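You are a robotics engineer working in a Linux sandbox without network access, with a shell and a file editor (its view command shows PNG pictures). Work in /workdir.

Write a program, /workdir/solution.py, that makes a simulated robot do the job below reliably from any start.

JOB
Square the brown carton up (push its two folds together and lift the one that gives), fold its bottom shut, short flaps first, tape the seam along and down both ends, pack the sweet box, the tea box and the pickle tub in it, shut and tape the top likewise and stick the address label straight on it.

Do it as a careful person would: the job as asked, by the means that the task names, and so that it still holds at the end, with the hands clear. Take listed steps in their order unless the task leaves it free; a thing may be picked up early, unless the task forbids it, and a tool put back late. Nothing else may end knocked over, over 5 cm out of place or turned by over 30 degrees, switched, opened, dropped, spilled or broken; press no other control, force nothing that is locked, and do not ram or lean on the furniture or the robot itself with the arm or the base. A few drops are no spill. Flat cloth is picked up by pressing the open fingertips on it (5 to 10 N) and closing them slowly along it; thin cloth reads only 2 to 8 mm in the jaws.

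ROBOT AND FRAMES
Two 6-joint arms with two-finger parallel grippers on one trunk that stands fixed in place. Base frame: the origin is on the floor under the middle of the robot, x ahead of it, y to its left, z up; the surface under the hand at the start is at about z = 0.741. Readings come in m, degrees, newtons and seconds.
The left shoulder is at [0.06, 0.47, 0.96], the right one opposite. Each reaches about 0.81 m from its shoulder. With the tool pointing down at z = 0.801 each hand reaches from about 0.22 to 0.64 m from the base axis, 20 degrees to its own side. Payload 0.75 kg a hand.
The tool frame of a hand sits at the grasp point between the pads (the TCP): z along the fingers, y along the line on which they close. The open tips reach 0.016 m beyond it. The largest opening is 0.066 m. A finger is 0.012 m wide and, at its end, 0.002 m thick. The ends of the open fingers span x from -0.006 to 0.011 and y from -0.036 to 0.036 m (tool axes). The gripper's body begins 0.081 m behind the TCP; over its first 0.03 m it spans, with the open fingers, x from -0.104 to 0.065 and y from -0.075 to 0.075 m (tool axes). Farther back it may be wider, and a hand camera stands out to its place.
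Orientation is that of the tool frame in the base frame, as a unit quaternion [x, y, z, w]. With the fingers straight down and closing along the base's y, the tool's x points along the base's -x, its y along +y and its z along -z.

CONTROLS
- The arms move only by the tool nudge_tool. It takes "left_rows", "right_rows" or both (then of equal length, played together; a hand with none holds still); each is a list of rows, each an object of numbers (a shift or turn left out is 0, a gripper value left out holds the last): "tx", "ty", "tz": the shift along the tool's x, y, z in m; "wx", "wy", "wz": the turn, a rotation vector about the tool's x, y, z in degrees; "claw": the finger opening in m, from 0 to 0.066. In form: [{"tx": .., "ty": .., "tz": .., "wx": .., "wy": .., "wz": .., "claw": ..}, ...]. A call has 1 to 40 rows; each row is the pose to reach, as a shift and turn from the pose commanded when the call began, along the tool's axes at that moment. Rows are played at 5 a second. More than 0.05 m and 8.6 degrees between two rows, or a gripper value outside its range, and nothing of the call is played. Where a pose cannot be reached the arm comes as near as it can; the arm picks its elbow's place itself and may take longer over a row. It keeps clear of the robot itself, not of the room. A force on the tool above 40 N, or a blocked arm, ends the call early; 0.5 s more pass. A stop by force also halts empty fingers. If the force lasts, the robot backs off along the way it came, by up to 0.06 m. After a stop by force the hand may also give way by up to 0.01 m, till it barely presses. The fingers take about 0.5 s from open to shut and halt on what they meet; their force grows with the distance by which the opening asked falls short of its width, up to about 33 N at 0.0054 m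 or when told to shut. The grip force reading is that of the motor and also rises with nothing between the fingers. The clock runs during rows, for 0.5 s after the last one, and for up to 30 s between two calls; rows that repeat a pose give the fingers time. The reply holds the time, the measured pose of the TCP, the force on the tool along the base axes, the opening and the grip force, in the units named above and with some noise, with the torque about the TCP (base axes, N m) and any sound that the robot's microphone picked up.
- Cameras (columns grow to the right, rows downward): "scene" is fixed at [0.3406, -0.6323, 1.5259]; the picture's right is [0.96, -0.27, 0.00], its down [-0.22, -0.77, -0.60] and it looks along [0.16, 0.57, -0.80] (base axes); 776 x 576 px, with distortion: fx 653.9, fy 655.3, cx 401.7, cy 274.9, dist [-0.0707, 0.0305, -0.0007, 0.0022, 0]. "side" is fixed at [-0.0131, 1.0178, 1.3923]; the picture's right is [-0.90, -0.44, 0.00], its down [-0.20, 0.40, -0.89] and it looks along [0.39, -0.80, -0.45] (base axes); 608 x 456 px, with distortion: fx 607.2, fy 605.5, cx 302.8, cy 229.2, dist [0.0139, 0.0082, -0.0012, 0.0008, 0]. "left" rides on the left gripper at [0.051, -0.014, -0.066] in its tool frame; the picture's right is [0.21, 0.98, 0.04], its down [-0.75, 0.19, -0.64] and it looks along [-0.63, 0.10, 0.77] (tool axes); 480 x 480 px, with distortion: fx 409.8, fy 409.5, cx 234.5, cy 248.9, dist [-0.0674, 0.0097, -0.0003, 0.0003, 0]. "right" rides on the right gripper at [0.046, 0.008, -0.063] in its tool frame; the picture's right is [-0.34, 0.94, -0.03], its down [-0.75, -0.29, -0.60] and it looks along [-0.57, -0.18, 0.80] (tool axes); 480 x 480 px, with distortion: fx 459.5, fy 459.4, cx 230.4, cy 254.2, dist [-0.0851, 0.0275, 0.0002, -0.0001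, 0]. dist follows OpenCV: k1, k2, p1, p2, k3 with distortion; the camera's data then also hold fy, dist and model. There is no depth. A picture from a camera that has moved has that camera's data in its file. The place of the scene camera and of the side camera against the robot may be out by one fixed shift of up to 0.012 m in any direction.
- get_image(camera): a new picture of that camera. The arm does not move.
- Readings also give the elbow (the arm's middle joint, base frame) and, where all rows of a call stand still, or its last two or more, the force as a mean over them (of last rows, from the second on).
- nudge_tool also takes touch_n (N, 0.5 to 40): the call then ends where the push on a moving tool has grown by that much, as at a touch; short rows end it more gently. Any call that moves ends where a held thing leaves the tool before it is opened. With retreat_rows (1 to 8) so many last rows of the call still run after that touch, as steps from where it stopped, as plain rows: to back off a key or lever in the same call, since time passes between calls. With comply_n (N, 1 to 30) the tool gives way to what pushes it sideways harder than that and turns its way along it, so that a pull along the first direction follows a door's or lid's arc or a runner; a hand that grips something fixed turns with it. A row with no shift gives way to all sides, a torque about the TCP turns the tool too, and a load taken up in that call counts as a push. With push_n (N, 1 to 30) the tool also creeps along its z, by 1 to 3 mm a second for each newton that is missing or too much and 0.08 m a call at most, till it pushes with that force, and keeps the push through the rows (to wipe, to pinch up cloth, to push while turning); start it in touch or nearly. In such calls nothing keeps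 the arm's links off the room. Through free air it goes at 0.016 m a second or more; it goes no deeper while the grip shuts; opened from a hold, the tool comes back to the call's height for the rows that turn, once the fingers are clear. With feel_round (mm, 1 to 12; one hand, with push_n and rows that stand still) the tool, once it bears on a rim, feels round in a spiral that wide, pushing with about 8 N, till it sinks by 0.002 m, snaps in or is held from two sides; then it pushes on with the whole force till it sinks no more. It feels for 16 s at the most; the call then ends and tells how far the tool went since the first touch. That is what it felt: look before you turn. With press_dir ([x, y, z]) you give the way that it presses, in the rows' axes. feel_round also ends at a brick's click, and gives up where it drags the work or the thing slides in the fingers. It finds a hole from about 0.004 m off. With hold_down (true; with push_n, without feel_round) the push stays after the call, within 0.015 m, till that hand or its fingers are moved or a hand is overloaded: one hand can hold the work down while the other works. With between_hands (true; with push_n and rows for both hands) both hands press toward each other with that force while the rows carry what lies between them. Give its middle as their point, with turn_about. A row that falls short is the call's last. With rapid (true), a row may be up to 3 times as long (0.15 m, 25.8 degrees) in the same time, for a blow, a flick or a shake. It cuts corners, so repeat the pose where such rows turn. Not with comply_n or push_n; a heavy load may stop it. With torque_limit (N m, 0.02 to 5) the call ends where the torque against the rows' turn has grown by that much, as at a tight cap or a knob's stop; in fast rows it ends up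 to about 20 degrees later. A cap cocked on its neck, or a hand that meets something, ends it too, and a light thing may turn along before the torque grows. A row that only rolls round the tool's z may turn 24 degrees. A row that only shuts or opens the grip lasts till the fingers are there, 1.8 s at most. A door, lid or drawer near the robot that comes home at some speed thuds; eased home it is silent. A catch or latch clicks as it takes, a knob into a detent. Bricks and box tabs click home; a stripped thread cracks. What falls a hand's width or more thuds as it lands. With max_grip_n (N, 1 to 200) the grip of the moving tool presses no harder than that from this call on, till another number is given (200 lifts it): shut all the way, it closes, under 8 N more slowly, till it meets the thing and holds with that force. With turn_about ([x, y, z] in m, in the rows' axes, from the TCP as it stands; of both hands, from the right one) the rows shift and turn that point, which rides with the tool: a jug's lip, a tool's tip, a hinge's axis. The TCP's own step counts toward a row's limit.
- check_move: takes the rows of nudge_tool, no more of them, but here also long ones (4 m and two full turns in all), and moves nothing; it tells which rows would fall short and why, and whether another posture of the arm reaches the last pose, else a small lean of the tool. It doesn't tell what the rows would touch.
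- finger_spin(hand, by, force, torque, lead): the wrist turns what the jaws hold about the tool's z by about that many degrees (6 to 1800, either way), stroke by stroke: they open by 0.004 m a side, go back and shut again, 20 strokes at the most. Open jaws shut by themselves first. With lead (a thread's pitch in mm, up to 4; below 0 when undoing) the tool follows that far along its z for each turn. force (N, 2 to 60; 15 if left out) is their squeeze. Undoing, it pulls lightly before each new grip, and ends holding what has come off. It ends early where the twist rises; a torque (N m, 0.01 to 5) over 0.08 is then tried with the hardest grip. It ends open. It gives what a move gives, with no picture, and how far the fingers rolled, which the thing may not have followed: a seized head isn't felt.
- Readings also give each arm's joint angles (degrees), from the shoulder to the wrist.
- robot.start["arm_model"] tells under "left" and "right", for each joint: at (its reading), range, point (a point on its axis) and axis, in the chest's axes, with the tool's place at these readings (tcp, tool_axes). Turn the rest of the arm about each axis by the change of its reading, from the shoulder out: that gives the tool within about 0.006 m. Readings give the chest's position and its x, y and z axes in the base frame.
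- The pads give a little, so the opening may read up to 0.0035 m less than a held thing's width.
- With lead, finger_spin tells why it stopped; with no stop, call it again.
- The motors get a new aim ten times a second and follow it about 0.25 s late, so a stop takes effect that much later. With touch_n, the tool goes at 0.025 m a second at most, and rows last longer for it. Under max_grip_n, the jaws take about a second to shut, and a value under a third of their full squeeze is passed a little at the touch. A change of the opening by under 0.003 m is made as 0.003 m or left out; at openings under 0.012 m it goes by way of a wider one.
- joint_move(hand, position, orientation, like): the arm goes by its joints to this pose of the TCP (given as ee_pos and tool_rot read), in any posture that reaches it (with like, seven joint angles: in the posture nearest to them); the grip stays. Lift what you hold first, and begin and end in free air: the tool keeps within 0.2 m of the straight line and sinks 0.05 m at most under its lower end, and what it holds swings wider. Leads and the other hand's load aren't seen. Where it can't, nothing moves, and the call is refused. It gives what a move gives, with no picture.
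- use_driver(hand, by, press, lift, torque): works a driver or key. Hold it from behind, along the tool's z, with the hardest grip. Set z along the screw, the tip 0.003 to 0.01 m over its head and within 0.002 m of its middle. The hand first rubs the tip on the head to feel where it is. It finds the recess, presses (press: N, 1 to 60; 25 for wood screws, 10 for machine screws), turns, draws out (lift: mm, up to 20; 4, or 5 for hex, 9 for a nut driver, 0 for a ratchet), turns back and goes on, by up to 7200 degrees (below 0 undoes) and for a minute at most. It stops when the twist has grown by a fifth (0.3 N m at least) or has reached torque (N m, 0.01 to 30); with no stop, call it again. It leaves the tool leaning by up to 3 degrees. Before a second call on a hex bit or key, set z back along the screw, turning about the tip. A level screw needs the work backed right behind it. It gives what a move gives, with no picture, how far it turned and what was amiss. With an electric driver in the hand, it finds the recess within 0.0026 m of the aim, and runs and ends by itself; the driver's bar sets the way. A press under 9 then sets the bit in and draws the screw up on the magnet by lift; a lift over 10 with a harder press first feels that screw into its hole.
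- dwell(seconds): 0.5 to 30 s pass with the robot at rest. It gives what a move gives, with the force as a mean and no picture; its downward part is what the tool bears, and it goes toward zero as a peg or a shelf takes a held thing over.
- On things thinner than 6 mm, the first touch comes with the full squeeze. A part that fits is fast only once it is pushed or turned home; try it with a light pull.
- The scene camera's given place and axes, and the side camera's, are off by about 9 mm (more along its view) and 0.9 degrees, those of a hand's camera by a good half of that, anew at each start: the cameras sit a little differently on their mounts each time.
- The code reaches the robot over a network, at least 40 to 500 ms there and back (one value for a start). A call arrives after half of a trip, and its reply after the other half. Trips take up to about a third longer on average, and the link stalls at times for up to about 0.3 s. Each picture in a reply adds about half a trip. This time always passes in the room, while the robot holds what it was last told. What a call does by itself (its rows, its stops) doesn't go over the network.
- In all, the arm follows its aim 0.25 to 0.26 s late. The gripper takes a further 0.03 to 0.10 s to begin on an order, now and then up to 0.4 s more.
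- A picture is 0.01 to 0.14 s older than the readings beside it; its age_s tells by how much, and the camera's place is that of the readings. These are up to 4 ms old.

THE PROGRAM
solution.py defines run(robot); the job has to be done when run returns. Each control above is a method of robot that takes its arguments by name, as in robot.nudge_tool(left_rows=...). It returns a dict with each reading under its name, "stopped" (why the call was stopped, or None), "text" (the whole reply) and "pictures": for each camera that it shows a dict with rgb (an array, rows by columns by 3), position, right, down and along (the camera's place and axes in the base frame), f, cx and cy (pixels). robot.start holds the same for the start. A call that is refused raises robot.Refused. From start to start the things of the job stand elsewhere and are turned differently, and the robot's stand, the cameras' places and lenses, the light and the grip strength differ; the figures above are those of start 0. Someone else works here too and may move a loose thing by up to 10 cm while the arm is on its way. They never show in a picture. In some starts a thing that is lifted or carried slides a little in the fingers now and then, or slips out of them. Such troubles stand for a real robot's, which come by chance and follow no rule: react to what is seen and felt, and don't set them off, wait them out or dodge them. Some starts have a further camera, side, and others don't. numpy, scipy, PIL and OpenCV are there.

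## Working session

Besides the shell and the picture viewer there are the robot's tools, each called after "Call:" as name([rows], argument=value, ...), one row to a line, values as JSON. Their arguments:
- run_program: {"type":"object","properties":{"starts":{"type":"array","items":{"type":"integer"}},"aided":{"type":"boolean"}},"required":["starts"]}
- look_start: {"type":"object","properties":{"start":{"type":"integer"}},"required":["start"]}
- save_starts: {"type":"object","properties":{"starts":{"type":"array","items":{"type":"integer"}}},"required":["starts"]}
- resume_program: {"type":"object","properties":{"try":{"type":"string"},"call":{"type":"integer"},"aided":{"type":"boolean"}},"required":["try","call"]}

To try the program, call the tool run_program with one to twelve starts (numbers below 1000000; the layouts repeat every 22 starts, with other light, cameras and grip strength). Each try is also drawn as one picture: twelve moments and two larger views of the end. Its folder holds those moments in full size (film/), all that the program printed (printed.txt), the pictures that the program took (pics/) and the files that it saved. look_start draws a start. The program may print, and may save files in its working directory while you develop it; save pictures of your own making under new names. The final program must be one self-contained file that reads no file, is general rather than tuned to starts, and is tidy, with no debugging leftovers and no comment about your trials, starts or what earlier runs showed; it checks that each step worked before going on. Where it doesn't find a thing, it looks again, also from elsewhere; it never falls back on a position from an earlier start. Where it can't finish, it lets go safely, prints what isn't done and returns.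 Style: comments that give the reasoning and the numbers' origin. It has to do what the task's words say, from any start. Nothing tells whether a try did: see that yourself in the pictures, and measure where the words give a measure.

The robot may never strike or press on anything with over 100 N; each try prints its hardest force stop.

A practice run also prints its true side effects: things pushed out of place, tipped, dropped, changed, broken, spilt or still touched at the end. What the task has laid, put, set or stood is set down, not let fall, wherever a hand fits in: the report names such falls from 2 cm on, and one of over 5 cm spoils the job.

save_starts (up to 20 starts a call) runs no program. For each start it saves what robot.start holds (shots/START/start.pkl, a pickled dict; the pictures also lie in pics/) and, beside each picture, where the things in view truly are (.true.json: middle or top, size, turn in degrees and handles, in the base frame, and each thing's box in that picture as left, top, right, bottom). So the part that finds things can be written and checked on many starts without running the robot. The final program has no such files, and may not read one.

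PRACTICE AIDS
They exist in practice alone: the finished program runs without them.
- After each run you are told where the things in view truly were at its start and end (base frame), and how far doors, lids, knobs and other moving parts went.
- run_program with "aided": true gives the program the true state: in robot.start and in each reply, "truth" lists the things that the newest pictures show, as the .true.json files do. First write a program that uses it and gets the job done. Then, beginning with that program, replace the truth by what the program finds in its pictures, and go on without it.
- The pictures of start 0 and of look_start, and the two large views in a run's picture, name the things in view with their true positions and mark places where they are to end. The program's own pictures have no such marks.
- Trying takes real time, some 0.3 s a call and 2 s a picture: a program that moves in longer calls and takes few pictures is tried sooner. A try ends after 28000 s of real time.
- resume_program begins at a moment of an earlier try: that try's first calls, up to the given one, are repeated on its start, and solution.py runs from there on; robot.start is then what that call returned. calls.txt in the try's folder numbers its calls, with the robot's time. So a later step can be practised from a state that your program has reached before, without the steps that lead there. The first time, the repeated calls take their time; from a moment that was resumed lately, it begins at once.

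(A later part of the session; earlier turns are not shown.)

```bash
cd /workdir; cat src/h_job.py
```

```text
# ======================================================================== the job

class Job:
    def __init__(self, robot):
        self.body = Body(robot)
        self.bench = Bench(self.body)
        self.plan = Plan(self.bench)
        self.left, self.right = self.body.arms
        self.gun_shift = Pose()         # how far the robot has moved the tape gun from where it lay
        self.folding = True             # whether the upper short flaps may have been bent
        self.tacked = False             # whether tape holds the upper flaps down
        self.slip = np.zeros(3)         # how far the gun's roller has slid in the hand, in the gun's axes
        self.label_manner = None        # how the hand has taken the label

    def steps(self):
        """What is to be done, in order."""
        sweets, tea, tub = self.bench.goods
        return [('finding the things', self.bench.survey), ('planning where to work', self.prepare), ('making room', self.clear),
                ('opening the carton', self.open_carton), ('squaring it up', self.square), ('setting it in place', self.set_in_place),
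                ('shutting the bottom', self.shut), ('taping the bottom', self.tape),
                ('turning the carton over', self.turn_over), ('spreading its top flaps', self.splay),
                ('packing the sweet box', lambda: self.pack(sweets, 1)), ('packing the tea box', lambda: self.pack(tea, -1)),
                ('packing the pickle tub', lambda: self.pack(tub, 0)), ('setting it in place', self.set_in_place),
                ('shutting the top', self.shut), ('taping the top', self.tape), ('sticking the label on', self.stick_label)]

    def work(self):
        undone = [name for name, _ in itertools.dropwhile(lambda step: self.accomplish(*step), self.steps())]
        if self.bench.gun.pose and not self.accomplish('tidying up', self.tidy_up):
            undone.append('tidying up')
        print('Not done: ' + ', '.join(undone) if undone else 'The carton is packed, taped and labelled.')

    def accomplish(self, name, step):
        """Whether the step gets done. If it fails, for whatever reason, it is begun anew from the state that it has left."""
        for attempt in range(4):
            try:
                if attempt and self.bench.carton:
                    self.look_again()
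                step()
                return True
            except Exception as trouble:
                print(f'Trouble with {name}: {trouble}')
                self.let_go()
        return False

    def let_go(self):
        """Draw both hands out of the work, put back what they carry and park them."""
        arms = sorted(self.body.arms, key=lambda arm: bool(arm.holding))
        for arm in arms[::-1]:
            if not arm.idle:
                self.withdraw(arm)
        for arm in arms:
            with suppress(Failed):
                if arm.holding and arm.holding.home:
                    self.put_back(arm)
                self.body.park(arm)

    def look_again(self):
        """Find the carton in whatever shape it may have by now."""
        bench, arms, carton = self.bench, self.body.arms, self.bench.carton
        if not carton.stands:
            if bench.watch(arms, .03, corners=(2, 40)).corner < GIVEN:
                bench.carton.corner = FLAT.corner
        elif self.tacked:
            self.check_tack()
        else:
            short = np.arange(4, 85, 16) if self.folding else ()
            flaps = {key: [min(carton.flaps[key], DOWN - SPRING), *angles]
                     for key, angles in zip(carton.upper_flaps[::-1], [np.arange(-44, 53, 16)] * 2 + [short] * 2)}
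            bench.watch(arms, .03, corners=(90, 90) if carton.upper == TOP else (12, 96), flaps=flaps)

    def prepare(self):
        self.persist(self.bench.gun, self.right, self.ready_gun)
        self.plan.make()

    def approach(self, thing, move):
        """Go to the second pose of the move that `move()` gives for the thing's place. Gives the move's poses.

        Someone may move the thing while the hand is on its way, so it looks from both poses.
        """
        bench, body, stayed = self.bench, self.body, False
        for _ in range(5):
            before, arm = thing.pose, getattr(self, move().hand)
            way, = body.begin(move())
            sure = bench.confirm(thing, bench.sight.picture(arm)) or stayed
            if sure and norm(thing.pose.p - before.p) < .012:
                way = [thing.pose @ before.inv() @ pose for pose in way]
                body.move(arm, way[1], step=.018)
                if sure := stayed or bench.lies_still(thing, bench.sight.picture(arm)):
                    return way
                body.move(arm, way[0])
            if not sure:
                bench.seek(thing, arm)
            stayed = not sure and norm(thing.pose.p - before.p) < .012
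        raise Failed(f'the {thing.name} is not where it seems to be')

    def grasp(self, arm, thing, hold, width, **options):
        """Go the last of the way to the hold and shut the jaws, which should then stand that wide."""
        body = self.body
        body.settle(arm)
        with suppress(Stopped):
            body.move(arm, hold, step=.012)
        if norm(arm.pose.p - hold.p) > .009:
            raise Missed(f'the fingers came down on the {thing.name}')
        body.settle(arm)
        if abs(body.grip(arm, 0., **options) - width) > .2 * width:
            raise Missed(f'the jaws missed the {thing.name}')
        arm.carry(thing)

    def set_down(self, arm, low):
        """Lower what the hand holds till it bears at the hand's pose `low`, and let go."""
        body = self.body
        body.move(arm, lifted(low, .012), step=.014)
        body.settle(arm)
        with suppress(Stopped):
            body.move(arm, lifted(low, -.002), step=.005)
        if arm.pose.p[2] > low.p[2] + .015:
            raise Failed(f'the {arm.holding.name} has caught on something')
        arm.carry(False)
        body.grip(arm, min(arm.width + .02, OPEN), max_grip_n=200)

    def put_back(self, arm):
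        thing = arm.holding
        pose, (over, low, *away) = thing.home
        self.body.begin(Move(arm.hand, arm.width, [(0, [over, low])], touches=['table'], least=-.01))
        self.set_down(arm, low)
        self.bench.enter(thing, pose)
        self.body.move(arm, away)
        thing.home, arm.idle = None, True

    def withdraw(self, arm):
        """Draw the hand back and up as far as the arm can. Unless it carries something, it opens a little first."""
        arm.idle = True
        with suppress(Failed):
            self.body.move(arm, arm.pose)
            if not arm.holding:
                self.body.grip(arm, min(arm.width + .025, OPEN), max_grip_n=200)
        for back, up in ((.03, 0), (.015, .05)):
            with suppress(Failed):
                self.body.move(arm, lifted(arm.aim.back(back), up), step=.012)

    def regain(self, thing, arm, trouble):
        """The hand has missed the thing or lost it. It backs off and looks for it."""
        print(f'{trouble}; trying again')
        self.withdraw(arm)
        self.bench.seek(thing, arm)

    def persist(self, thing, arm, action):
        for _ in range(3):
            try:
                return action()
            except Missed as trouble:
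                self.regain(thing, arm, trouble)
        return action()

    # -------------------------------------------------------------------- the goods

    def take(self, good, arm, dip):
        body = self.body
        above, over, hold = self.approach(good, lambda: taking(good, good.pose, arm.hand, dip, LEANS))
        self.grasp(arm, good, hold, good.size[1], max_grip_n=GENTLE)
        good.size[:2] *= (arm.width + .001) / good.size[1]
        good.home = good.pose, (over, hold, over, above)
        arm.carry(good, good.boxes(good_hold(good, dip).inv()))
        del body.things[good.name]
        body.move(arm, [over, above])

    def put_aside(self, good, arm, suits):
        """Move the good to a free spot that suits; False if this arm cannot."""
        bench, body = self.bench, self.body
        others = body.solids(without=['table', good.name])
        room = np.minimum(np.minimum(self.plan.keep_out.distance(bench.places + .03 * UP), others.distance(bench.places)), .085)
        places = bench.places[np.argsort(.05 * np.linalg.norm(bench.places - good.pose.p, axis=1) - room)]
        spots = [placed(p, azimuth(p - shoulder('left')) + turn) for p in places for turn in (0, 35, -35, 70)]
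        spots = [spot for spot in spots if others.distance(skin_of(good.boxes(spot))).min() > .028
                 and (bench.table.inv() @ skin_of(good.boxes(spot)))[:, 0].min() > .01]
        for dip in filter(lambda dip: self.body.can(taking(good, good.pose, arm.hand, dip, LEANS)), TAKING_DIPS):
            for spot in filter(lambda spot: suits(good, spot) and self.body.can(taking(good, spot, arm.hand, dip)), spots):
                try:
                    self.take(good, arm, dip)
                    (above, over, low), = body.begin(taking(good, spot, arm.hand, dip))
                    body.move(arm, over)
                    self.set_down(arm, low)
                    bench.enter(good, spot)
                    body.move(arm, [over, above])
                    arm.idle = True
                except Missed as trouble:
                    self.regain(good, arm, trouble)
                return True
        return False

    def clear(self):
        """Put the goods where they are out of the way and the left hand can take them for packing."""
        def in_reach(good, pose):
            return self.body.can(taking(good, pose, 'left', TAKING_DIPS[1]))

        for _ in range(10):
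            waiting = [good for good in self.bench.goods if not self.plan.at_hand(good, good.pose)]
            if not (any(self.put_aside(good, self.left, self.plan.at_hand) for good in waiting)
                    or any(self.put_aside(good, self.right, in_reach) for good in waiting if not in_reach(good, good.pose))):
                return

    def pack(self, good, place):
        self.persist(good, self.left, lambda: self.put_in(good, place))

    def put_in(self, good, place):
        body, bench, arm, lid = self.body, self.bench, self.left, self.bench.carton.lid
        if bench.carton.covers(good.pose.p):
            return
        dip = body.choose(packing(lid, good, place), alone=True)[2]
        self.take(good, arm, dip)
        (high, over, low), _ = body.begin(packing(lid, good, place, [dip]))
        body.move(arm, over, step=.018)
        self.set_down(arm, low)
        good.pose = low @ good_hold(good, dip).inv()
        body.move(arm, [low.back(.025), over, high], step=.015)
        if not bench.packed(good):
            raise Missed(f'the {good.name} is not to be seen in the carton')

    # -------------------------------------------------------------------- squaring up

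    def drag(self):
        body, bench, flat = self.body, self.bench, self.bench.carton
        ways = {arm: body.begin(dragging(flat, self.plan.flat, arm.hand))[0] for arm in body.arms}
        body.move_both({arm: [way[1], arm.pressing(way[1], -10 * UP)] for arm, way in ways.items()}, step=.012)
        body.move_both({arm: [arm.pressing(b, 3 * unit(b.p - a.p + 1e-6) - 10 * UP) for a, b in zip(way[1:-2], way[2:-1])]
                        for arm, way in ways.items()}, step=.012)
        body.move_both({arm: way[-2:] for arm, way in ways.items()})
        bench.enter_carton(flat.at(sliding(flat, self.plan.flat)[-1]))
        bench.watch([self.right], .03, corners=(2, 40) if flat.corner > GIVEN else None)

    def squeeze(self, higher):
        """Push the folds together and lift the right one.

        It gives only if the push passes between the two layers; 4 mm above or below, it clamps them
        shut. So the right hand first feels for the table, and takes its height from there.
        """
        body, left, right, flat = self.body, self.left, self.right, self.bench.carton
        along = flat.pose.R[:, 0]
        (_, before, *arc), tip = body.begin(popping(flat))
        (_, stop), = body.begin(stopping(flat))
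        ground = lifted(before, self.bench.height - min((before @ corner)[2] for corner in (FRONT_TIP, REAR_TIP)))
        body.move_both({left: [lifted(stop, .008)], right: [lifted(ground, .008)]})
        body.settle(left, right)
        body.move_both({left: [left.pressing(stop, -10 * UP)], right: [right.pressing(ground, -8 * UP)]}, step=.008)
        higher += np.clip(right.pose.p[2] - ground.p[2], -.004, .005)
        body.move(right, lifted(before, higher))
        pushes = [push * unit(flat.edge(0) - pose @ tip) for pose, (_, push) in zip(arc, GIVING)]
        with suppress(Stopped):
            body.creep(right, lifted(arc[0], higher).shifted(-.01 * along), 4)
            body.move_both({right: [right.pressing(lifted(pose, higher), push, tip) for pose, push in zip(arc, pushes)],
                            left: [left.pressing(stop, -.6 * level(push) - 10 * UP) for push in pushes]}, step=.007)
        body.move_both({right: [right.pose, right.pose.shifted(.05 * along - .02 * UP)], left: [left.pose] * 2}, step=.01)
        body.move_both({right: [right.aim.shifted(.02 * along + .06 * UP)], left: [left.aim.shifted(.06 * UP - .015 * along)]})
        left.idle = right.idle = True

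    def open_carton(self):
        """Drag the carton to where it can be squeezed, and squeeze it till it gives. If it slides off meanwhile, it is dragged back."""
        def handy(flat):
            if flat.corner > GIVEN:
                return any(self.body.can(lifting(flat, self.plan.bend)) for lifting in (raising, rearing))
            return lies_at(flat, self.plan.flat)

        for higher in (0, .002, -.002, .004, 0):
            for _ in range(2):
                if not handy(self.bench.carton):
                    self.drag()
            if self.bench.carton.corner > GIVEN:
                return
            self.squeeze(higher)
            self.look_again()
        raise Failed('the carton does not give')

    def grip_card(self, arm):
        if self.body.grip(arm, 0.) < .0015:
            raise Failed('the carton is not in the jaws')

    def rear(self):
        """The lower finger lifts the fold while the jaws close. They squeeze the tube flat, but it opens again when they let go."""
        body, right, spot = self.body, self.right, self.plan.bend
        (_, before, take, pinch, *way, low, away), = body.begin(rearing(self.bench.carton, spot))
        body.move(right, [before, take], step=.015)
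        body.play({right: [take.toward(pinch, t) for t in np.linspace(0, 1, 8)]}, {right: np.linspace(.036, .014, 8)})
        self.grip_card(right)
        body.move(right, way, step=.015, turn=6, rest=3)
        body.move(right, low, step=.006)
        self.bench.enter_carton(bent(lifted(spot, -.006), OPENED))
        body.play({right: [low] * 10}, {right: np.linspace(.012, .046, 10)})
< truncated lines 290-463 >
...nger clears the near flap's edge, opens across the seam and holds both flaps.
        toward = np.sign(hold.R[:, 1] @ lid.R[:, 1])
        stages = [(0, 5), (0, 10)] + [(w, 10) for w in np.linspace(.012, .048, 6)] + [(.048, 10), (.048, 5), (.048, 0), (.048, 0)]
        rows = []
        for k, (opening, tilt) in enumerate(stages):
            tip = FRONT_TIP + EY * toward * opening / 2
            pose = with_tip(hold @ FRONT_TIP, rot(lid.R[:, 0], -tilt) @ hold.R, tip)
            rows.append(left.pressing(pose, -14 * UP, tip) if k < 9 else left.pressing(pose, -22 * UP, FRONT_TIP))
        try:
            body.play({left: rows}, {left: [opening for opening, _ in stages]})
        except Stopped:
            body.move(left, rows[-1], claw=.048, rest=3)
        body.move(right, [right.pose, right.pose.back(.08)])
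        lid, _ = self.watch_flaps([right], DOWN, DOWN, DOWN, DOWN)
        tips = np.array([lid.inv() @ left.pose @ (FRONT_TIP + EY * side * left.width / 2) for side in (-1, 1)])
        if tips[:, 1].min() > -.004 or tips[:, 1].max() < .004 or np.abs(tips[:, 2]).max() > .012:
            raise Failed('the left hand does not hold both long flaps down')

    # -------------------------------------------------------------------- taping

    def shift_gun(self, change):
        """Slide the gun to a pose that is given in its own axes."""
        body, gun, right = self.body, self.bench.gun, self.right
        way, = body.begin(shifting_gun(gun.pose, gun.pose @ change))
        self.grasp(right, gun, way[1], HANDLE)
        body.move(right, way[2:-1], step=.008, turn=4)
        right.carry(False)
        body.grip(right, .048)
        self.bench.enter(gun, gun.pose @ change)
        self.gun_shift = self.gun_shift @ change
        body.move(right, way[-1])
        self.bench.seek(gun, right)

    def ready_gun(self):
        """Where the wrist cannot turn to the handle's heading, or the trunk is in the way, the gun is first turned a little."""
        gun, others = self.bench.gun, self.body.solids(without=['table', 'tape gun'])
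        changes = sorted(itertools.product((0, .02, -.02, .04), (0, .02, -.02, .04, -.04), range(-50, 51, 5)), key=lambda c: norm(c * np.array([600, 600, 1])))

        def handy(pose, play):
            return all(self.body.can(taking_gun(pose @ placed((0, 0, 0), turn))) for turn in np.arange(-play, play + 1, 2))

        def suits(change):
            points = skin_of(gun.boxes(gun.pose @ change))
            return others.distance(points).min() > .01 and handy(gun.pose @ change, 6)

        for _ in range(3):
            if handy(gun.pose, 2):
                return
            self.bench.seek(gun, self.right)
            for change in filter(suits, (placed((x, y, 0), turn) for x, y, turn in changes)):
                if self.body.can(shifting_gun(gun.pose, gun.pose @ change)):
                    self.shift_gun(change)
                    break

    def take_gun(self):
        body, gun, right = self.body, self.bench.gun, self.right
        self.ready_gun()
        above, before, hold, over = self.approach(gun, lambda: taking_gun(gun.pose))
        self.grasp(right, gun, hold, HANDLE)
        gun.home = gun.home or (gun.pose, (over, hold, before, above))
        right.carry(gun, gun.boxes(GUN_HOLD.inv()), (4., GUN_HOLD.inv() @ [.02, 0, .029]))
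        del body.things[gun.name]
        body.move(right, over, step=.015)

    def tidy_up(self):
        """The gun goes back as near to where it lay as the hand can bring it."""
        def restore():
            changes = (Pose().toward(self.gun_shift.inv(), share) for share in np.linspace(1, .2, 9))
            for change in itertools.islice((c for c in changes if self.body.can(shifting_gun(gun.pose, gun.pose @ c))), 1):
                self.shift_gun(change)

        gun = self.bench.gun
        if norm(self.gun_shift.p) > .025 or self.gun_shift.angle_to(Pose()) > 18:
            self.bench.seek(gun, self.right)
            self.persist(gun, self.right, restore)
        for arm in self.body.arms:
            self.body.park(arm)

    def roller(self):
        """Where the roller is, in the lid's axes."""
        return self.bench.carton.lid.inv() @ self.right.pose @ GUN_HOLD.inv() @ (ROLLER + self.slip)

    def roll(self, *stations, step=.007):
        """Each station is the roller's x and z over the seam, the gun's slope, and the push along x and z. Gives where the roller is."""
        right, lid, roller = self.right, self.bench.carton.lid, GUN_HOLD.inv() @ ROLLER
        self.body.move(right, [right.pressing(rolling(lid, x, z, slope) @ Pose(-self.slip @ GUN_HOLD.R), lid.R @ [fx, 0, fz], roller)
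                               for x, z, slope, fx, fz in stations], step=step, turn=4)
        if norm(self.roller()[::2] - stations[-1][:2]) > .03 + .0015 * norm(stations[-1][3:]):
            raise Failed('the tape gun has caught on something')
        return self.roller()

    def aim_gun(self):
        """The gun may have slid in the jaws on its way. The left hand's camera looks along the seam and shows where the roller is."""
        self.slip = np.zeros(3)
        expected = self.roll((*HOVER, 88, 0, 0), step=.012) + HANG
        seen = self.bench.find_roller(self.bench.sight.picture(self.left), expected)
        if seen is not None:
            # The gun points down, with its z to the right. Two millimetres may be the camera's error.
            _, beside, above = seen - expected - np.clip(seen - expected, -.002, .002)
            self.slip = np.array([-above, 0, -beside])
        self.roll((WALL + .016, HOVER[1], 85, 0, 0), step=.012)

    def begin_strip(self, far):
        """Up the far wall and along a third of the seam.

        The tape takes hold under about 10 N. Unrolling it takes about 4 N and, on bare card, is heard as a rip.
        """
        body, roll = self.body, self.roll
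        roll((WALL + .018, -TAIL - .006, far, 0, 0), (WALL + .012, -TAIL - .004, far, 0, 0), step=.012)
        body.settle(self.right)
        # The roller rises as it comes in: rolled back over its own start, the tape would snap.
        roll((WALL, -TAIL, far, -11, 1), step=.005)
        roll((WALL, -.03, far, -11, 2), (WALL, -.008, far, -11, 3), step=.01)
        # The roller has to be clear of the edge before it goes on, or it would push the carton along.
        over = ROOF + .007
        over += max(ROOF + .003 - roll((WALL, .002, far, -5, 4), (WALL - .002, over, 90, -2, 4))[2], 0)
        body.heard = ''
        roll((WALL - .002, over, 90, -2, 4), (END - .008, over, 85, -4, 2), (END - .016, ROOF, 85, -4, -7), (.04, ROOF, 85, -4, -8))
        roll((.04, ROOF, 85, 0, -10))
        if not (self.tacked or body.heard.endswith('rip')):
            raise Failed('the tape does not run along the seam')

    def end_strip(self, near):
        """On along the seam and down the near wall; there the gun is tilted so that its blade cuts."""
        body, roll = self.body, self.roll
        roll((.03, ROOF, 85, -4, -8), (-.07, ROOF, 60, -4, -8), (.008 - END, ROOF, 38, -4, -8))
        # Again the roller has to be clear of the edge, but only just: drawn far out, the tape tears.
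        over, flat = WALL + .002, near - 5
        over += np.clip(roll((-WALL, ROOF, 30, -4, -1), (-over, .006, flat, -3, -1))[0] + WALL + .003, -.004, .02)
        deep = roll((-over, .006, flat, -3, -1), (-over, -.003, flat, 0, -4), (-WALL, -.006, flat, 10, -3), (-WALL, -.016, flat, 10, -1), step=.005)[0] + WALL
        # The push turns the gun in the jaws. Then the roller seems to be in the wall, and it is lower than it seems.
        low = np.clip(deep, .003, .014) - TAIL
        roll((-WALL, low, near, 10, -1), step=.008)
        body.heard = ''
        for higher, slope in ((0, 46), (0, 54), (.002, 60), (.009, 54), (.011, 64), (.016, 70)):
            roll((-WALL, low + higher, slope, 10, -1))
            if body.heard.endswith('snap'):
                roll((-WALL - .03, low + higher, slope, 0, 0), (-WALL - .045, -.02, 50, 0, 0), step=.012)
                return
        raise Failed('the tape is not cut')

    def lift_off(self, arm, distance=.07):
        self.body.move(arm, [arm.pose, arm.pose.back(distance)], step=.015)
        arm.idle = True

    def hold_down(self, move):
        (_, hold), = self.body.begin(move, .015)
        self.body.move(self.left, [hold, self.left.pressing(hold, -18 * UP)], step=.01)

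    def lay_strip(self):
        """Fetch the gun, run it over the seam and put it back; False if the strip was broken off.

        Each strip starts from a fresh grip, as the gun creeps in the jaws.
        """
        body, left, right, lid, whole = self.body, self.left, self.right, self.bench.carton.lid, False
        self.take_gun()
        if left.idle:
            if not self.tacked:
                raise Failed('the flaps are no longer held down')
            self.hold_down(spanning(lid))
        try:
            _, far, near = body.begin(taping(lid, self.bench.gun), .02, alone=True)
            self.aim_gun()
            self.begin_strip(far)
            # That much tape holds the flaps. The left hand makes way and holds the carton from the side.
            self.tacked = True
            self.lift_off(left)
            self.hold_down(steadying(lid))
            self.end_strip(near)
            whole = True
        except Failed as trouble:
            if not right.holding:
                raise
            print(trouble)
            outward = lid.R[:, 0] * np.sign(self.roller()[0])
            with suppress(OutOfReach, Stopped):
                body.move(right, [right.pose, right.pose.shifted(.025 * outward + .01 * UP)], step=.01)
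                body.move(right, lifted(right.aim, .04), step=.01)
        if self.tacked:
            self.lift_off(left)
            body.park(left)
        self.put_back(right)
        return whole

    def check_tack(self):
        """Look whether the tape does hold the long flaps down."""
        sprung = [DOWN, DOWN - SPRING, DOWN - SPRING / 2]
        _, angles = self.watch_flaps(self.body.arms, DOWN, DOWN, sprung, sprung)
        self.tacked = min(angles) > DOWN - SPRING / 2
        self.note_flaps(*([DOWN] * 4 if self.tacked else [DOWN - SPRING / 2] * 2))

    def tape(self):
        """If the strip is not seen to be whole, another one is laid over it."""
        bench, strips = self.bench, 0
        for _ in range(4):
            if self.left.idle and not self.tacked:
                self.shut()
            strips += self.persist(bench.gun, self.right, self.lay_strip)
            if self.tacked:
                self.check_tack()
            else:
                bench.watch([self.right])
            if self.tacked and bench.taped():
                return
            if self.tacked and strips == 3:
                print('Three strips have been laid, yet the pictures do not show tape everywhere.')
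                return
        raise Failed('the tape does not cover the seam and both ends')

    # -------------------------------------------------------------------- turning over

    def turn_over(self):
        body, bench, goal = self.body, self.bench, standing(self.plan.fill, upper=TOP)
        if bench.carton.upper == TOP:
            return
        plans = {arm: body.begin(turning(bench.carton, goal, arm.hand)) for arm in body.arms}
        body.move_both({arm: [way[1].shifted(-.006 * inward[0])] for arm, (way, inward) in plans.items()})
        body.settle(*body.arms)
        squeezing = {arm: [arm.pressing(pose, 10 * n) for pose, n in zip(way[1:], inward)] for arm, (way, inward) in plans.items()}
        body.move_both({arm: way[:1] for arm, way in squeezing.items()}, step=.004)
        body.move_both({arm: way[1:-1] for arm, way in squeezing.items()}, step=.012)
        body.move_both({arm: way[-1:] for arm, way in squeezing.items()}, step=.005)
        body.move_both({arm: [arm.pose, way[-1]] for arm, (way, _) in plans.items()}, step=.008)
        self.folding = self.tacked = False
        bench.enter_carton(goal)
        bench.watch(body.arms)

    def splay(self):
        """Bend both long flaps outward, each against the other, so that the gripper fits in."""
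        body, lid = self.body, self.bench.carton.lid
        for _ in range(3):
            ways = {arm: body.begin(splaying(lid, arm.hand))[0] for arm in body.arms}
            body.move_both({arm: way[1:2] for arm, way in ways.items()})
            body.move_both({arm: [arm.pressing(pose, folding_force(lid, EY * SIDE[arm.hand], min(f, 0), .058)) for pose, f in zip(way[1:], SPLAY)]
                            for arm, way in ways.items()}, step=.008)
            body.move_both({arm: [arm.pose, lifted(arm.pose, .09)] for arm in body.arms}, step=.012)
            lid, rests = self.watch_flaps(body.arms, 0, 0, [-45, 0], [-45, 0])
            if max(rests[2:]) < -25:
                return
        raise Failed('the long flaps do not stay spread')

    # -------------------------------------------------------------------- the label

    def press_label(self, x):
        (_, press), = self.body.begin(pressing_lid(self.bench.carton.lid, 'right', x, LABEL_SIDE, .03, (75, 68, 60, 52, 44)), .015)
        self.body.move(self.right, [press, self.right.pressing(press, -10 * UP)], step=.008, rest=2)

    def take_label(self):
        body, left, label = self.body, self.left, self.bench.label
        self.bench.seek(label, left)
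        (_, pinch, peeled), *manner = body.begin(taking_label(label, self.bench.carton.lid, body.can), .02)
        body.settle(left)
        body.move(left, pinch, step=.008)
        body.settle(left)
        body.grip(left, 0.)
        self.label_manner = manner
        left.carry(label, [Box(pinch.inv() @ label.pose, (-.057, .057), (-.038, .038), label.size[2] + np.array([-.03, .005]))])
        body.move(left, peeled, step=.006)
        body.move(left, lifted(peeled, .04), step=.012)

    def lay_label(self):
        """The right hand holds the label's far end down while the left draws its lower finger off the glue."""
        body, left, lid = self.body, self.left, self.bench.carton.lid
        (_, *way, off, away), = body.begin(laying_label(lid, *self.label_manner), .015)
        body.settle(left)
        body.move(left, way, step=.006)
        left.carry(False)
        self.press_label(.03)
        body.move(left, lifted(way[-1], .006), claw=.012, rest=3)
        body.move(left, off, step=.005)
        body.move(left, away, step=.012)
        body.park(left)
        self.lift_off(self.right, .03)

    def stick_label(self):
        if not self.label_manner:
            self.take_label()
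        if self.left.holding:
            self.lay_label()
        for x in (0, -.033):
            self.press_label(x)
            self.lift_off(self.right, .03)
        if not self.bench.labelled():
            self.label_manner = None
            raise Failed('the label is not to be seen on the lid')


def run(robot):
    Job(robot).work()
```

```bash
cd /workdir; sed -n 278,466p src/h_job.py
```

```text
    def rear(self):
        """The lower finger lifts the fold while the jaws close. They squeeze the tube flat, but it opens again when they let go."""
        body, right, spot = self.body, self.right, self.plan.bend
        (_, before, take, pinch, *way, low, away), = body.begin(rearing(self.bench.carton, spot))
        body.move(right, [before, take], step=.015)
        body.play({right: [take.toward(pinch, t) for t in np.linspace(0, 1, 8)]}, {right: np.linspace(.036, .014, 8)})
        self.grip_card(right)
        body.move(right, way, step=.015, turn=6, rest=3)
        body.move(right, low, step=.006)
        self.bench.enter_carton(bent(lifted(spot, -.006), OPENED))
        body.play({right: [low] * 10}, {right: np.linspace(.012, .046, 10)})
        body.move(right, away, step=.012)
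        self.bench.watch(body.arms, .03, corners=(4, 30))

    def square(self):
        """Stand the tube up, bend it past square since the creases spring back, and fold in a short flap that keeps it square."""
        body, bench, right, spot = self.body, self.bench, self.right, self.plan.bend
        if not bench.carton.stands:
            self.open_carton()
            if not body.can(raising(bench.carton, spot)):
                self.rear()
        corner = bench.carton.corner if bench.carton.stands else OPENED
        if corner > SQUARISH and bench.carton.flaps[LEFT, BOTTOM] > CREASED:
            return
        way, hold = body.begin(raising(bench.carton, spot, corner))
        body.move(right, way[1:3])
        self.grip_card(right)
        body.move(right, way[3:11], rest=3)
        body.move(right, way[11], step=.008)
        bench.enter_carton(bent(spot, corner))
        if corner < SQUARISH and not any(self.bend(hold) for _ in range(3)):
            raise Failed('the tube does not stay open')
        if not any(self.crease() for _ in range(3)):
            raise Failed('the first short flap does not stay in')
        body.grip(right, .03)
        body.move(right, lifted(right.aim.back(.03), .012))
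        bench.watch(body.arms, corners=(80, 96), flaps={(LEFT, BOTTOM): (50, 34, 18)})

    def bend(self, hold):
        body, bench, left, right, spot = self.body, self.bench, self.left, self.right, self.plan.bend
        first = bench.enter_carton(bent(spot, bench.carton.corner))
        body.move(right, first.flap(BACK, BOTTOM) @ hold, step=.012)
        _, manner = body.begin(bending(spot, first.corner))
        for corners, gap in ((np.linspace(first.corner, OVERBENT, 12), 0), (np.linspace(150, 75, 6), .025)):
            tubes = [bent(spot, corner) for corner in corners]
            body.move_both({left: [pushing_wall(tube, *manner, gap) for tube in tubes],
                            right: [tube.flap(BACK, BOTTOM) @ hold for tube in tubes]}, step=.015)
        body.move(left, left.aim.back(.04))
        # The tube has turned in the jaws, so they let it settle on the table and take it anew.
        tube = bench.enter_carton(bent(lifted(spot, -.006), 84))
        body.move(right, lifted(tube.flap(BACK, BOTTOM) @ hold, -.003))
        body.grip(right, .024)
        tube = bench.watch([left], .03, corners=(12, 92))
        body.move(right, tube.flap(BACK, BOTTOM) @ hold, step=.008)
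        self.grip_card(right)
        return tube.corner > SQUARISH

    def crease(self):
        body, bench, left, right, tube = self.body, self.bench, self.left, self.right, self.bench.carton
        square, hold = tube.at(tube.wall(BACK) @ Carton(Pose(), 90.).wall(BACK).inv(), 90.), right.aim
        lid = placed(square.lid.p, azimuth(square.pose.R[:, 0]))
        way, = body.begin(creasing(lid))
        body.settle(left)
        self.fold(left, way[1:], [.8 * folding_force(lid, -EX, f, .058) for f in FOLD], hold, 0)
        body.move_both({left: [way[-1].shifted(lid.R @ [-.07, 0, .07])], right: [hold]})
        bench.enter_carton(square)
        return bench.watch([left], corners=(80, 96), flaps={(LEFT, BOTTOM): (50, 34, 18, 0)}).flaps[LEFT, BOTTOM] > CREASED

    def set_in_place(self):
        body, bench, carton = self.body, self.bench, self.bench.carton
        if carton.upper == BOTTOM:
            goal, arm, walls, lift = standing(self.plan.bottom, carton.corner), self.right, (FRONT, BACK), .014
        else:
            goal, arm, walls, lift = standing(self.plan.top, upper=TOP), self.left, (LEFT,), 0
        way, = body.begin(carrying(carton, goal, arm.hand, walls, lift))
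        body.move(arm, way[1], step=.015)
        self.grip_card(arm)
        body.move(arm, way[2:5], step=.015, turn=6)
        body.grip(arm, .03)
        body.move(arm, way[5])
        bench.enter_carton(carton.at(goal.pose))

    # -------------------------------------------------------------------- shutting

    def note_flaps(self, *angles):
        """Note the angles of the upper flaps: near and far short, far and near long."""
        carton = self.bench.carton
        carton.flaps.update(zip(carton.upper_flaps, angles))
        self.bench.enter_carton(carton)

    def watch_flaps(self, arms, *angles):
        """Look at the standing carton. Gives its lid and the angles of its upper flaps.

        Each angle is given as a number where it is known, and else as a list of those that are likely.
        """
        self.note_flaps(*(np.ravel(angle)[0] for angle in angles))
        keys = self.bench.carton.upper_flaps
        unsure = {key: angle for key, angle in zip(keys, angles) if np.ndim(angle)}
        carton = self.bench.watch(arms, corners=(80, 96) if unsure and self.bench.carton.upper == BOTTOM else (90, 90), flaps=unsure)
        return carton.lid, [carton.flaps[key] for key in keys]

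    def fold(self, arm, way, forces, hold, down, tip=TIP):
        """One hand folds a flap while the other, at `hold`, presses the carton down and takes up the sideways push."""
        other = self.body.other(arm)
        self.body.move_both({arm: [arm.pressing(pose, force, tip) for pose, force in zip(way, forces)],
                             other: [other.pressing(hold, -down * UP - .75 * level(force)) for force in forces]}, step=.008)

    def sink(self, arm, height):
        """Press springy flaps harder or less hard, till the hand stands at that height."""
        for _ in range(4):
            if abs(arm.pose.p[2] - height) > .004:
                self.body.move(arm, lifted(arm.aim, np.clip(height - arm.pose.p[2], -.01, .01)), step=.005, rest=2)

    def shut(self):
        """Short flaps first. The flaps spring back, so one hand always holds down what has been folded.

        If the hands have had to let go, the far long flap may still lean in so far that it keeps the short ones down.
        """
        near, *others = (self.bench.carton.flaps[key] for key in self.bench.carton.upper_flaps)
        lid, rests = self.watch_flaps(self.body.arms, [near, near - 15, near + 15], *([angle] for angle in others))
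        self.folding = True
        if rests[2] < 35:
            self.shut_short(lid, rests)
            lid, rests = self.watch_flaps([self.left], DOWN, DOWN, [rests[2]], [rests[3]])
            rests[2] = self.wring(lid, rests[2])
        self.shut_long(lid, rests)

    def shut_short(self, lid, rests):
        body, left, right = self.body, self.left, self.right
        far, near = body.begin(far_short(lid))[0], body.begin(near_short(lid))[0]
        pushes = [closing_force(lid, -EX, f, .052, rests[0]) for f in FOLD]
        pulls = [closing_force(lid, EX, f, .065, rests[1]) for f in FOLD[:-1]]
        tip, beyond = outer_tip(far[1].R, lid.R[:, 0]), .006 * lid.R[:, 0]
        if rests[0] < CREASED:
            # Two new creases are bent against each other; one alone would slide the carton along on its taped bottom.
            body.move(right, [far[1].shifted(2 * beyond), far[1].shifted(beyond)], step=.015)
            body.settle(left, right)
            body.move_both({left: [left.pressing(pose, push) for pose, push in zip(near[1:-1], pushes)],
                            right: [right.pressing(pose, pull, tip) for pose, pull in zip(far[1:-1], pulls)]}, step=.008)
            body.move(left, left.pressing(near[-1], -14 * UP), step=.008)
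        else:
            stop = far[1].shifted(lid.R @ [.002, 0, -.036])
            body.move(right, [far[1].shifted(2 * beyond), stop.shifted(beyond)], step=.015)
            body.settle(left, right)
            self.fold(left, near[1:], pushes, stop, 0)
            body.move_both({left: [left.pressing(near[-1], -14 * UP)] * 2, right: [stop.shifted(beyond), far[1].shifted(beyond)]}, step=.012)
            self.fold(right, far[1:-1], pulls, near[-1], 14, tip)
        body.move(right, [right.pressing(lifted(far[-1], .003), -5 * UP), right.pressing(far[-1], -8 * UP)], step=.005)
        # A centimetre deep: any higher and the long flap jams on the short ones, much deeper and it meets the hand.
        self.sink(right, far[-1].p[2] - .008)
        body.move_both({left: [lifted(near[-1], .015), near[-1].shifted(lid.R @ [-.09, 0, .03])],
                        right: [right.pressing(right.aim, -5 * UP)] * 2})
        self.sink(right, far[-1].p[2] - .01)

    def wring(self, lid, rest):
        body, left = self.body, self.left
        way, = body.begin(wringing(lid, rest), .015)
        body.move(left, way[1], step=.015)
        body.settle(left)
        body.grip(left, 0.)
        body.move(left, way[2:-1], step=.01)
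        body.grip(left, .024)
        body.move(left, way[-1])
        self.note_flaps(DOWN, DOWN, wrung(rest))
        return wrung(rest)

    def shut_long(self, lid, rests):
        body, left, right = self.body, self.left, self.right
        rest = min(rests[2], 35)
        way, = body.begin(far_long(lid, rest), .015)
        hold = way[-1]
        self.fold(left, way[1:], [closing_force(lid, EY, f, out, max(rests[2], 20)) for f, out in long_fold(rest)], right.aim, 1)
        body.move(left, left.pressing(hold, -14 * UP))
        if not right.idle:
            body.move(right, [right.pose, right.pose.back(.12)])
        lid, rests = self.watch_flaps([right], DOWN, DOWN, DOWN, [rests[3]])
        _, y, z = lid.inv() @ left.pose @ FRONT_TIP
        if not .01 < y < .04 or abs(z) > .012:
            raise Failed('the left hand does not hold the far long flap down')

        way, = body.begin(near_long(lid, rests[3]))
        self.fold(right, way[1:], [closing_force(lid, -EY, f, out, rests[3]) for f, out in long_fold(rests[3])], hold, 14)
        body.move(right, right.pressing(way[-1], -14 * UP))

        # The left hand, tilted so that its free finger clears the near flap's edge, opens across the seam and holds both flaps.
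        toward = np.sign(hold.R[:, 1] @ lid.R[:, 1])
        stages = [(0, 5), (0, 10)] + [(w, 10) for w in np.linspace(.012, .048, 6)] + [(.048, 10), (.048, 5), (.048, 0), (.048, 0)]
        rows = []
```

```bash
cd /workdir; cat an/calls.py | head -50; ./py an/calls.py 077_start87/ 556 590 top
```

```text
"""./py an/calls.py RUN a b [top] : readings and truth of calls a..b"""
from dev import *
L=runlog(sys.argv[1]); a,b=map(int,sys.argv[2:4]); END_='top' if 'top' in sys.argv else 'bottom'; A={h:Arm(h) for h in SIDE}
for e in L:
    if a<=e['n']<=b and e['kind'] not in('start',):
        r=e['reply']; s=f"{e['n']} {e['kind'][:1]}"
        if e['kind']!='get_image':
            for j,h in enumerate(SIDE):
                if h+'_rows' in e['kw'] or e['kw'].get('hand')==h or 'both' in sys.argv:
                    A[h].errors=e['errors'][j]; A[h].read(r); s+=f" {h[0]}{len(e['kw'].get(h+'_rows',[]))} {I(A[h].pose@TIP*1e3)} F{I(A[h].force)} w{A[h].width*1e3:.0f}"
        else: s+=' '+e['kw']['camera']
        T={t['name']:t for t in r.get('truth') or []}; c=T.get('brown carton'); g=lambda n:(lambda v:'?' if v is None else round(v))(T.get('brown carton '+n,{}).get('now'))
        if c: s+=f" C{I(np.array(c['centre'])*1e3)} y{c['yaw']:.0f} t{c['tilt']} w{g('left wall')} "+str([g(n+f' {END_} flap') for n in('left','right','front','back')]).replace("'","").replace(' ','')
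        for n in sys.argv[4:]:
            for k,t in T.items():
                if n in k and 'carton' not in k: s+=f" {n}{I(np.array(t['centre'])*1e3)} y{t['yaw']:.0f} t{t['tilt']}"
        print(s,r.get('heard') or '',(r.get('stopped') or '')[:70])
556 g scene C[370,-109,791] y155 t90 w89 [102,102,-45,?]  
557 n l4 [306,82,1031] F[3,-4,0] w36 C[370,-109,791] y155 t90 w89 [102,102,-45,?]  
558 j l0 [292,131,933] F[3,-5,1] w36 C[370,-109,791] y155 t90 w89 [102,102,-45,?]  
559 j l0 [340,118,884] F[0,-2,3] w36 C[370,-109,791] y155 t90 w89 [102,102,-45,?]  
560 n l5 [381,79,866] F[-3,4,2] w36 C[370,-109,791] y155 t90 w89 [102,102,-45,-44]  
561 n l2 [383,79,866] F[-3,3,2] w36 C[370,-109,791] y155 t90 w89 [102,102,-45,-44]  
562 n l4 [383,78,866] F[-3,4,4] w2 C[370,-109,791] y155 t90 w89 [102,101,-45,-45]  
563 n l29 [371,51,875] F[0,-4,-3] w2 C[370,-108,791] y155 t90 w89 [100,100,-45,13]  
564 n l4 [371,51,875] F[1,-3,-2] w24 C[370,-108,791] y155 t90 w89 [100,100,-45,8]  
565 n l4 [320,68,899] F[1,-6,-3] w24 C[370,-108,791] y155 t90 w89 [100,100,-45,8]  
566 n l4 [320,68,899] F[2,-5,-3] w0 C[370,-108,791] y155 t90 w89 [100,100,-45,8]  
567 j l0 [333,141,876] F[0,-1,2] w0 C[370,-108,791] y155 t90 w89 [100,100,-45,8]  
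568 j l0 [355,101,945] F[-1,0,-3] w0 C[370,-108,791] y155 t90 w89 [100,100,-45,8]  
569 j l0 [374,78,904] F[-2,3,1] w0 C[370,-108,791] y155 t90 w89 [100,100,-45,8]  
570 n l26 [345,11,847] F[-6,10,18] w0 r26 [390,-62,832] F[1,1,1] w66 C[370,-108,791] y155 t90 w89 [100,100,-45,91]  
571 n l2 [345,11,847] F[-5,8,21] w0 C[370,-108,791] y155 t90 w89 [100,100,-45,91]  
572 n r7 [381,-83,949] F[1,0,-3] w66 C[370,-108,791] y155 t90 w? [90,90,-45,90]  
573 j r0 [373,-60,1099] F[3,4,2] w66 C[370,-108,791] y155 t90 w? [90,90,-45,90]  
574 j r0 [315,-156,1033] F[2,4,0] w66 C[370,-108,791] y155 t90 w? [90,90,-45,90]  
575 d C[370,-108,791] y155 t90 w? [90,90,-45,90]  
576 g right C[370,-108,791] y155 t90 w? [90,90,-45,90]  
577 g scene C[370,-108,791] y155 t90 w? [90,90,-45,90]  
578 n r4 [315,-157,1032] F[2,3,-1] w0 C[370,-108,791] y155 t90 w? [90,90,-45,90]  
579 j r0 [310,-200,914] F[-1,2,0] w0 C[370,-108,791] y155 t90 w? [90,90,-45,90]  
580 j r0 [303,-168,888] F[0,0,2] w0 C[370,-108,791] y155 t90 w? [90,90,-45,90]  
581 n l29 [346,11,847] F[-6,8,22] w0 r29 [357,-42,850] F[-14,-16,26] w0 C[370,-108,791] y155 t90 w? [90,90,90,90]  
582 n r2 [357,-42,850] F[-15,-17,32] w0 C[370,-108,791] y155 t90 w? [90,90,90,90]  
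583 n l12 [346,12,852] F[-2,5,3] w0 C[371,-108,791] y155 t90 w? [90,90,89,86]  stopped in row 2 (right hand): the force on the tool passed its limit 
584 n l6 [350,1,848] F[-5,17,34] w47 C[375,-120,791] y156 t90 w? [90,90,90,90]  stopped in row 5 (left hand): the force on the tool passed its limit a
585 n r2 [357,-41,852] F[3,3,0] w0 C[375,-120,791] y156 t90 w? [90,90,89,89]  
586 n r4 [357,-41,852] F[3,4,0] w25 C[375,-120,791] y156 t90 w? [90,90,90,89]  
587 n r4 [357,-58,874] F[4,5,-2] w25 C[375,-120,791] y156 t90 w89 [90,90,90,89]  
588 n r7 [357,-68,937] F[1,1,-3] w25 C[375,-120,791] y156 t90 w? [90,90,90,89]  
589 n l2 [350,0,848] F[1,-3,3] w44 C[375,-120,791] y156 t90 w? [90,90,89,89]  
590 n l4 [351,0,849] F[1,-3,3] w66 C[376,-128,791] y158 t90 w? [90,90,89,88]  
```

```bash
cd /workdir; cat dev.py | head -60; grep -n "def near_long" -A22 src/f_moves.py; grep -n "def far_long" -A16 src/f_moves.py; grep -n "def long_fold" -A8 src/f_moves.py; grep -n "def closing_force" -A14 src/f_moves.py;  grep -n "def folding_force" -A10 src/f_moves.py; grep -n "def pressing(" -B1 -A22 src/b_arm.py
```

```text
"""from dev import * : loads the sources into this namespace (offline analysis)"""
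import sys,glob,os
_src=''.join(open(f).read() for f in sorted(glob.glob('/workdir/src/[a-z]_*.py'))+['/workdir/src/dbg.py'])
_cwd=os.getcwd(); os.makedirs('/tmp/mock',exist_ok=True); os.chdir('/tmp/mock'); exec(compile(_src,'src','exec')); os.chdir(_cwd)
def ck(run,n):
    g=glob.glob(f'/workdir/runs/{run}'+('' if run[-1]=='/' else '*')+f'/ck/{n}.pkl'); assert n>0
    return unp(g[0]) if g else ck(run,n-1)
def runlog(run): return pickle.load(open(glob.glob(f'/workdir/runs/{run}'+('' if run[-1]=='/' else '*')+'/log.pkl')[0],'rb'))
say=print
import json
def truth(n):
    T={}
    for f in glob.glob(f'/workdir/shots/{n}/pics/*.true.json'):
        for t in json.load(open(f))['things']: T[t['name']]=t
    return T
def shot(n): return pickle.load(open(f'/workdir/shots/{n}/start.pkl','rb'))
LAY=pickle.load(open('/workdir/an/lay.pkl','rb'))
class Rb:
    def __init__(s,start): s.start=start
def views_of(run,upto=10**9):
    """body and the Views of a run"""
    L=runlog(run); b=Body(Rb(L[0]['reply'])); V=[]
    for e in L[1:upto]:
        if e['kind']=='get_image':
            (c,p),=e['reply']['pictures'].items(); v=View(p,b,getattr(b,c,None)); v.n=e['n']; v.truth={t['name']:t for t in e['reply'].get('truth') or []}; V.append(v)
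        else: b.note(e['reply'])
    return b,V
def shot_view(n):
    s=shot(n); b=Body(Rb(s)); return b,View(s['pictures']['scene'],b)
def mont(ims,cols,w,name='/workdir/v/a.png'):
    ims=[cv2.resize(i,(w,int(w*i.shape[0]/i.shape[1])),interpolation=cv2.INTER_AREA) for i in ims]; h=max(i.shape[0] for i in ims)
    ims=[np.pad(i,((0,h-i.shape[0]),(0,0),(0,0))) for i in ims]; ims+=[ims[0]*0]*(-len(ims)%cols)
    cv2.imwrite(name,np.vstack([np.hstack(ims[i:i+cols]) for i in range(0,len(ims),cols)])[...,::-1])
np.set_printoptions(precision=2,suppress=True,linewidth=200)
def job_view(run,n,L=None):
    """the Job as it was before picture n, and that picture's View"""
    L=L or {e['n']:e for e in runlog(run)}; m=n
    while not glob.glob(f'/workdir/runs/{run}'+('' if run[-1]=='/' else '*')+f'/ck/{m}.pkl'):
        m-=1; assert m>0
    job=ck(run,m)[2]; (c,p),=L[n]['reply']['pictures'].items(); v=View(p,job.body,getattr(job.body,c,None)); v.truth={t['name']:t for t in L[n]['reply'].get('truth') or []}
    return job,v
235:def near_long(lid, rest):
236-    """The hand swerves as the flap goes down, so that its rail passes that of the left hand."""
237-    options = []
238-    for along, dip, swerve in itertools.product((-.035, -.015), (55, 49, 60), (26, 14)):
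239-        way = [with_tip(on_flap(lid, -EY, f, max(out, .06), along) - lid.R[:, 1] * np.interp(f, [-45, 0], [.006, 0]),
240-                        lid.R @ pointing(heading(90 + np.interp(f, [-20, 70], [0, swerve])), np.interp(f, [-45, 0, 90], [35, dip - 8, dip])))
241-               for f, out in long_fold(rest)]
242-        options.append((along * .2 + abs(dip - 55) * 2e-4 - swerve * 3e-4, [way[0].shifted(-.022 * lid.R[:, 1]), *way]))
243-    return Move('right', 0., options, CARD)
244-
245-
246-SPLAY = np.arange(20, -81, -10.)
247-
248-
249-def splayed(spot):
250-    carton = standing(spot, upper=TOP)
251-    carton.flaps.update({(FRONT, TOP): -45., (BACK, TOP): -45.})
252-    return carton
253-
254-
255-def splaying(lid, hand):
256-    """Shut fingers hook a long flap outward."""
257-    side, options = EY * SIDE[hand], []
226:def far_long(lid, rest):
227-    options = []
228-    for dip, swerve in itertools.product((58, 52), (0, -10)):
229-        way = [with_tip(on_flap(lid, EY, f, out, -.075), lid.R @ pointing(heading(swerve - 20 * cosd(f)), dip - 12 * cosd(f), 180), FRONT_TIP)
230-               for f, out in long_fold(rest)]
231-        options.append(((58 - dip) * 1e-3 - swerve * 6e-4, [way[0].shifted(.022 * lid.R[:, 1]), *way]))
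232-    return Move('left', 0., options, CARD)
233-
234-
235-def near_long(lid, rest):
236-    """The hand swerves as the flap goes down, so that its rail passes that of the left hand."""
237-    options = []
238-    for along, dip, swerve in itertools.product((-.035, -.015), (55, 49, 60), (26, 14)):
239-        way = [with_tip(on_flap(lid, -EY, f, max(out, .06), along) - lid.R[:, 1] * np.interp(f, [-45, 0], [.006, 0]),
240-                        lid.R @ pointing(heading(90 + np.interp(f, [-20, 70], [0, swerve])), np.interp(f, [-45, 0, 90], [35, dip - 8, dip])))
241-               for f, out in long_fold(rest)]
242-        options.append((along * .2 + abs(dip - 55) * 2e-4 - swerve * 3e-4, [way[0].shifted(-.022 * lid.R[:, 1]), *way]))
220:def long_fold(rest):
221-    """Angles and distances from the crease at which to push a long flap. While it leans outward, only its edge can be reached."""
222-    angles = np.linspace(rest, 90, 12)
223-    return list(zip(angles, np.interp(angles, [-25, 0, 40, 90], [.07, .06, .06, .054])))
224-
225-
226-def far_long(lid, rest):
227-    options = []
228-    for dip, swerve in itertools.product((58, 52), (0, -10)):
171:def closing_force(lid, side, angle, out, rest):
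172-    """The same for a push from outside, which meets the flap only where that stands."""
173-    return folding_force(lid, side, max(angle, rest), out, rest)
174-
175-
176-def creasing(lid):
177-    """The left hand folds the near short flap of the tube that the right hand holds. Its two fingers square the tube."""
178-    options = []
179-    for dip, roll in itertools.product((32, 40), (0, 180)):
180-        way = [with_tip(on_flap(lid, -EX, f, np.interp(f, [0, 90], [.062, .052]), .01), pointing(lid.R[:, 0], dip, roll)) for f in FOLD]
181-        options.append((dip * 3e-4, [way[0].shifted(-.045 * lid.R[:, 0]), *way]))
182-    return Move('left', OPEN, options, CARD)
183-
184-
185-def near_short(lid):
164:def folding_force(lid, side, angle, out, rest=0.):
165-    """What bends the flap so far. A short crease gives at 0.3 to 0.4 N m: after 10 degrees when new, later once it has been bent."""
166-    torque = (.3 + .1 * abs(angle) / 90) * (1 if is_short(side) else LENGTH / WIDTH)
167-    share = np.clip((angle - rest) / (SPRING + 10 if abs(rest) > 15 else 10), -1, 1)
168-    return -torque * share / out * lid.R @ (cosd(angle) * side + sind(angle) * UP)
169-
170-
171-def closing_force(lid, side, angle, out, rest):
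172-    """The same for a push from outside, which meets the flap only where that stands."""
173-    return folding_force(lid, side, max(angle, rest), out, rest)
174-
61-
62:    def pressing(self, pose, force, at=TIP):
63-        """The aim under which the soft arm stays at `pose` while its point `at` exerts `force`."""
64-        q = self.solve(pose, self.flipped)
65-        if q is None:
66-            raise OutOfReach(f'the {self.hand} arm does not reach')
67-        return self.pose_at(q + GIVE * push_torques(self.hand, q, force, at))
68-
69-    def take_stock(self):
70-        """After a stop the robot orders the pose that it measures, and sags from there."""
71-        self.aim, self.aim_q, self.drag, self.trim = self.pose, self.q, np.zeros(6), np.zeros(3)
72-        self.order = self.order_for(self.q)
73-
74-    def follow(self, poses, flip):
75-        """Joint angles along the poses in one posture, or None where it does not reach them smoothly."""
76-        path = []
77-        for pose in poses:
78-            q = self.solve(pose, flip)
79-            # A straight wrist or elbow is avoided: there a small step needs a large turn of the joints.
80-            if q is None or (q < JOINT_LOW + .05).any() or (q > JOINT_HIGH - .05).any() or abs(q[4]) < .12 or q[2] < .5:
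81-                return None
82-            if path and np.abs(q - path[-1]).max() > .9:
83-                return None
84-            path.append(q)
```

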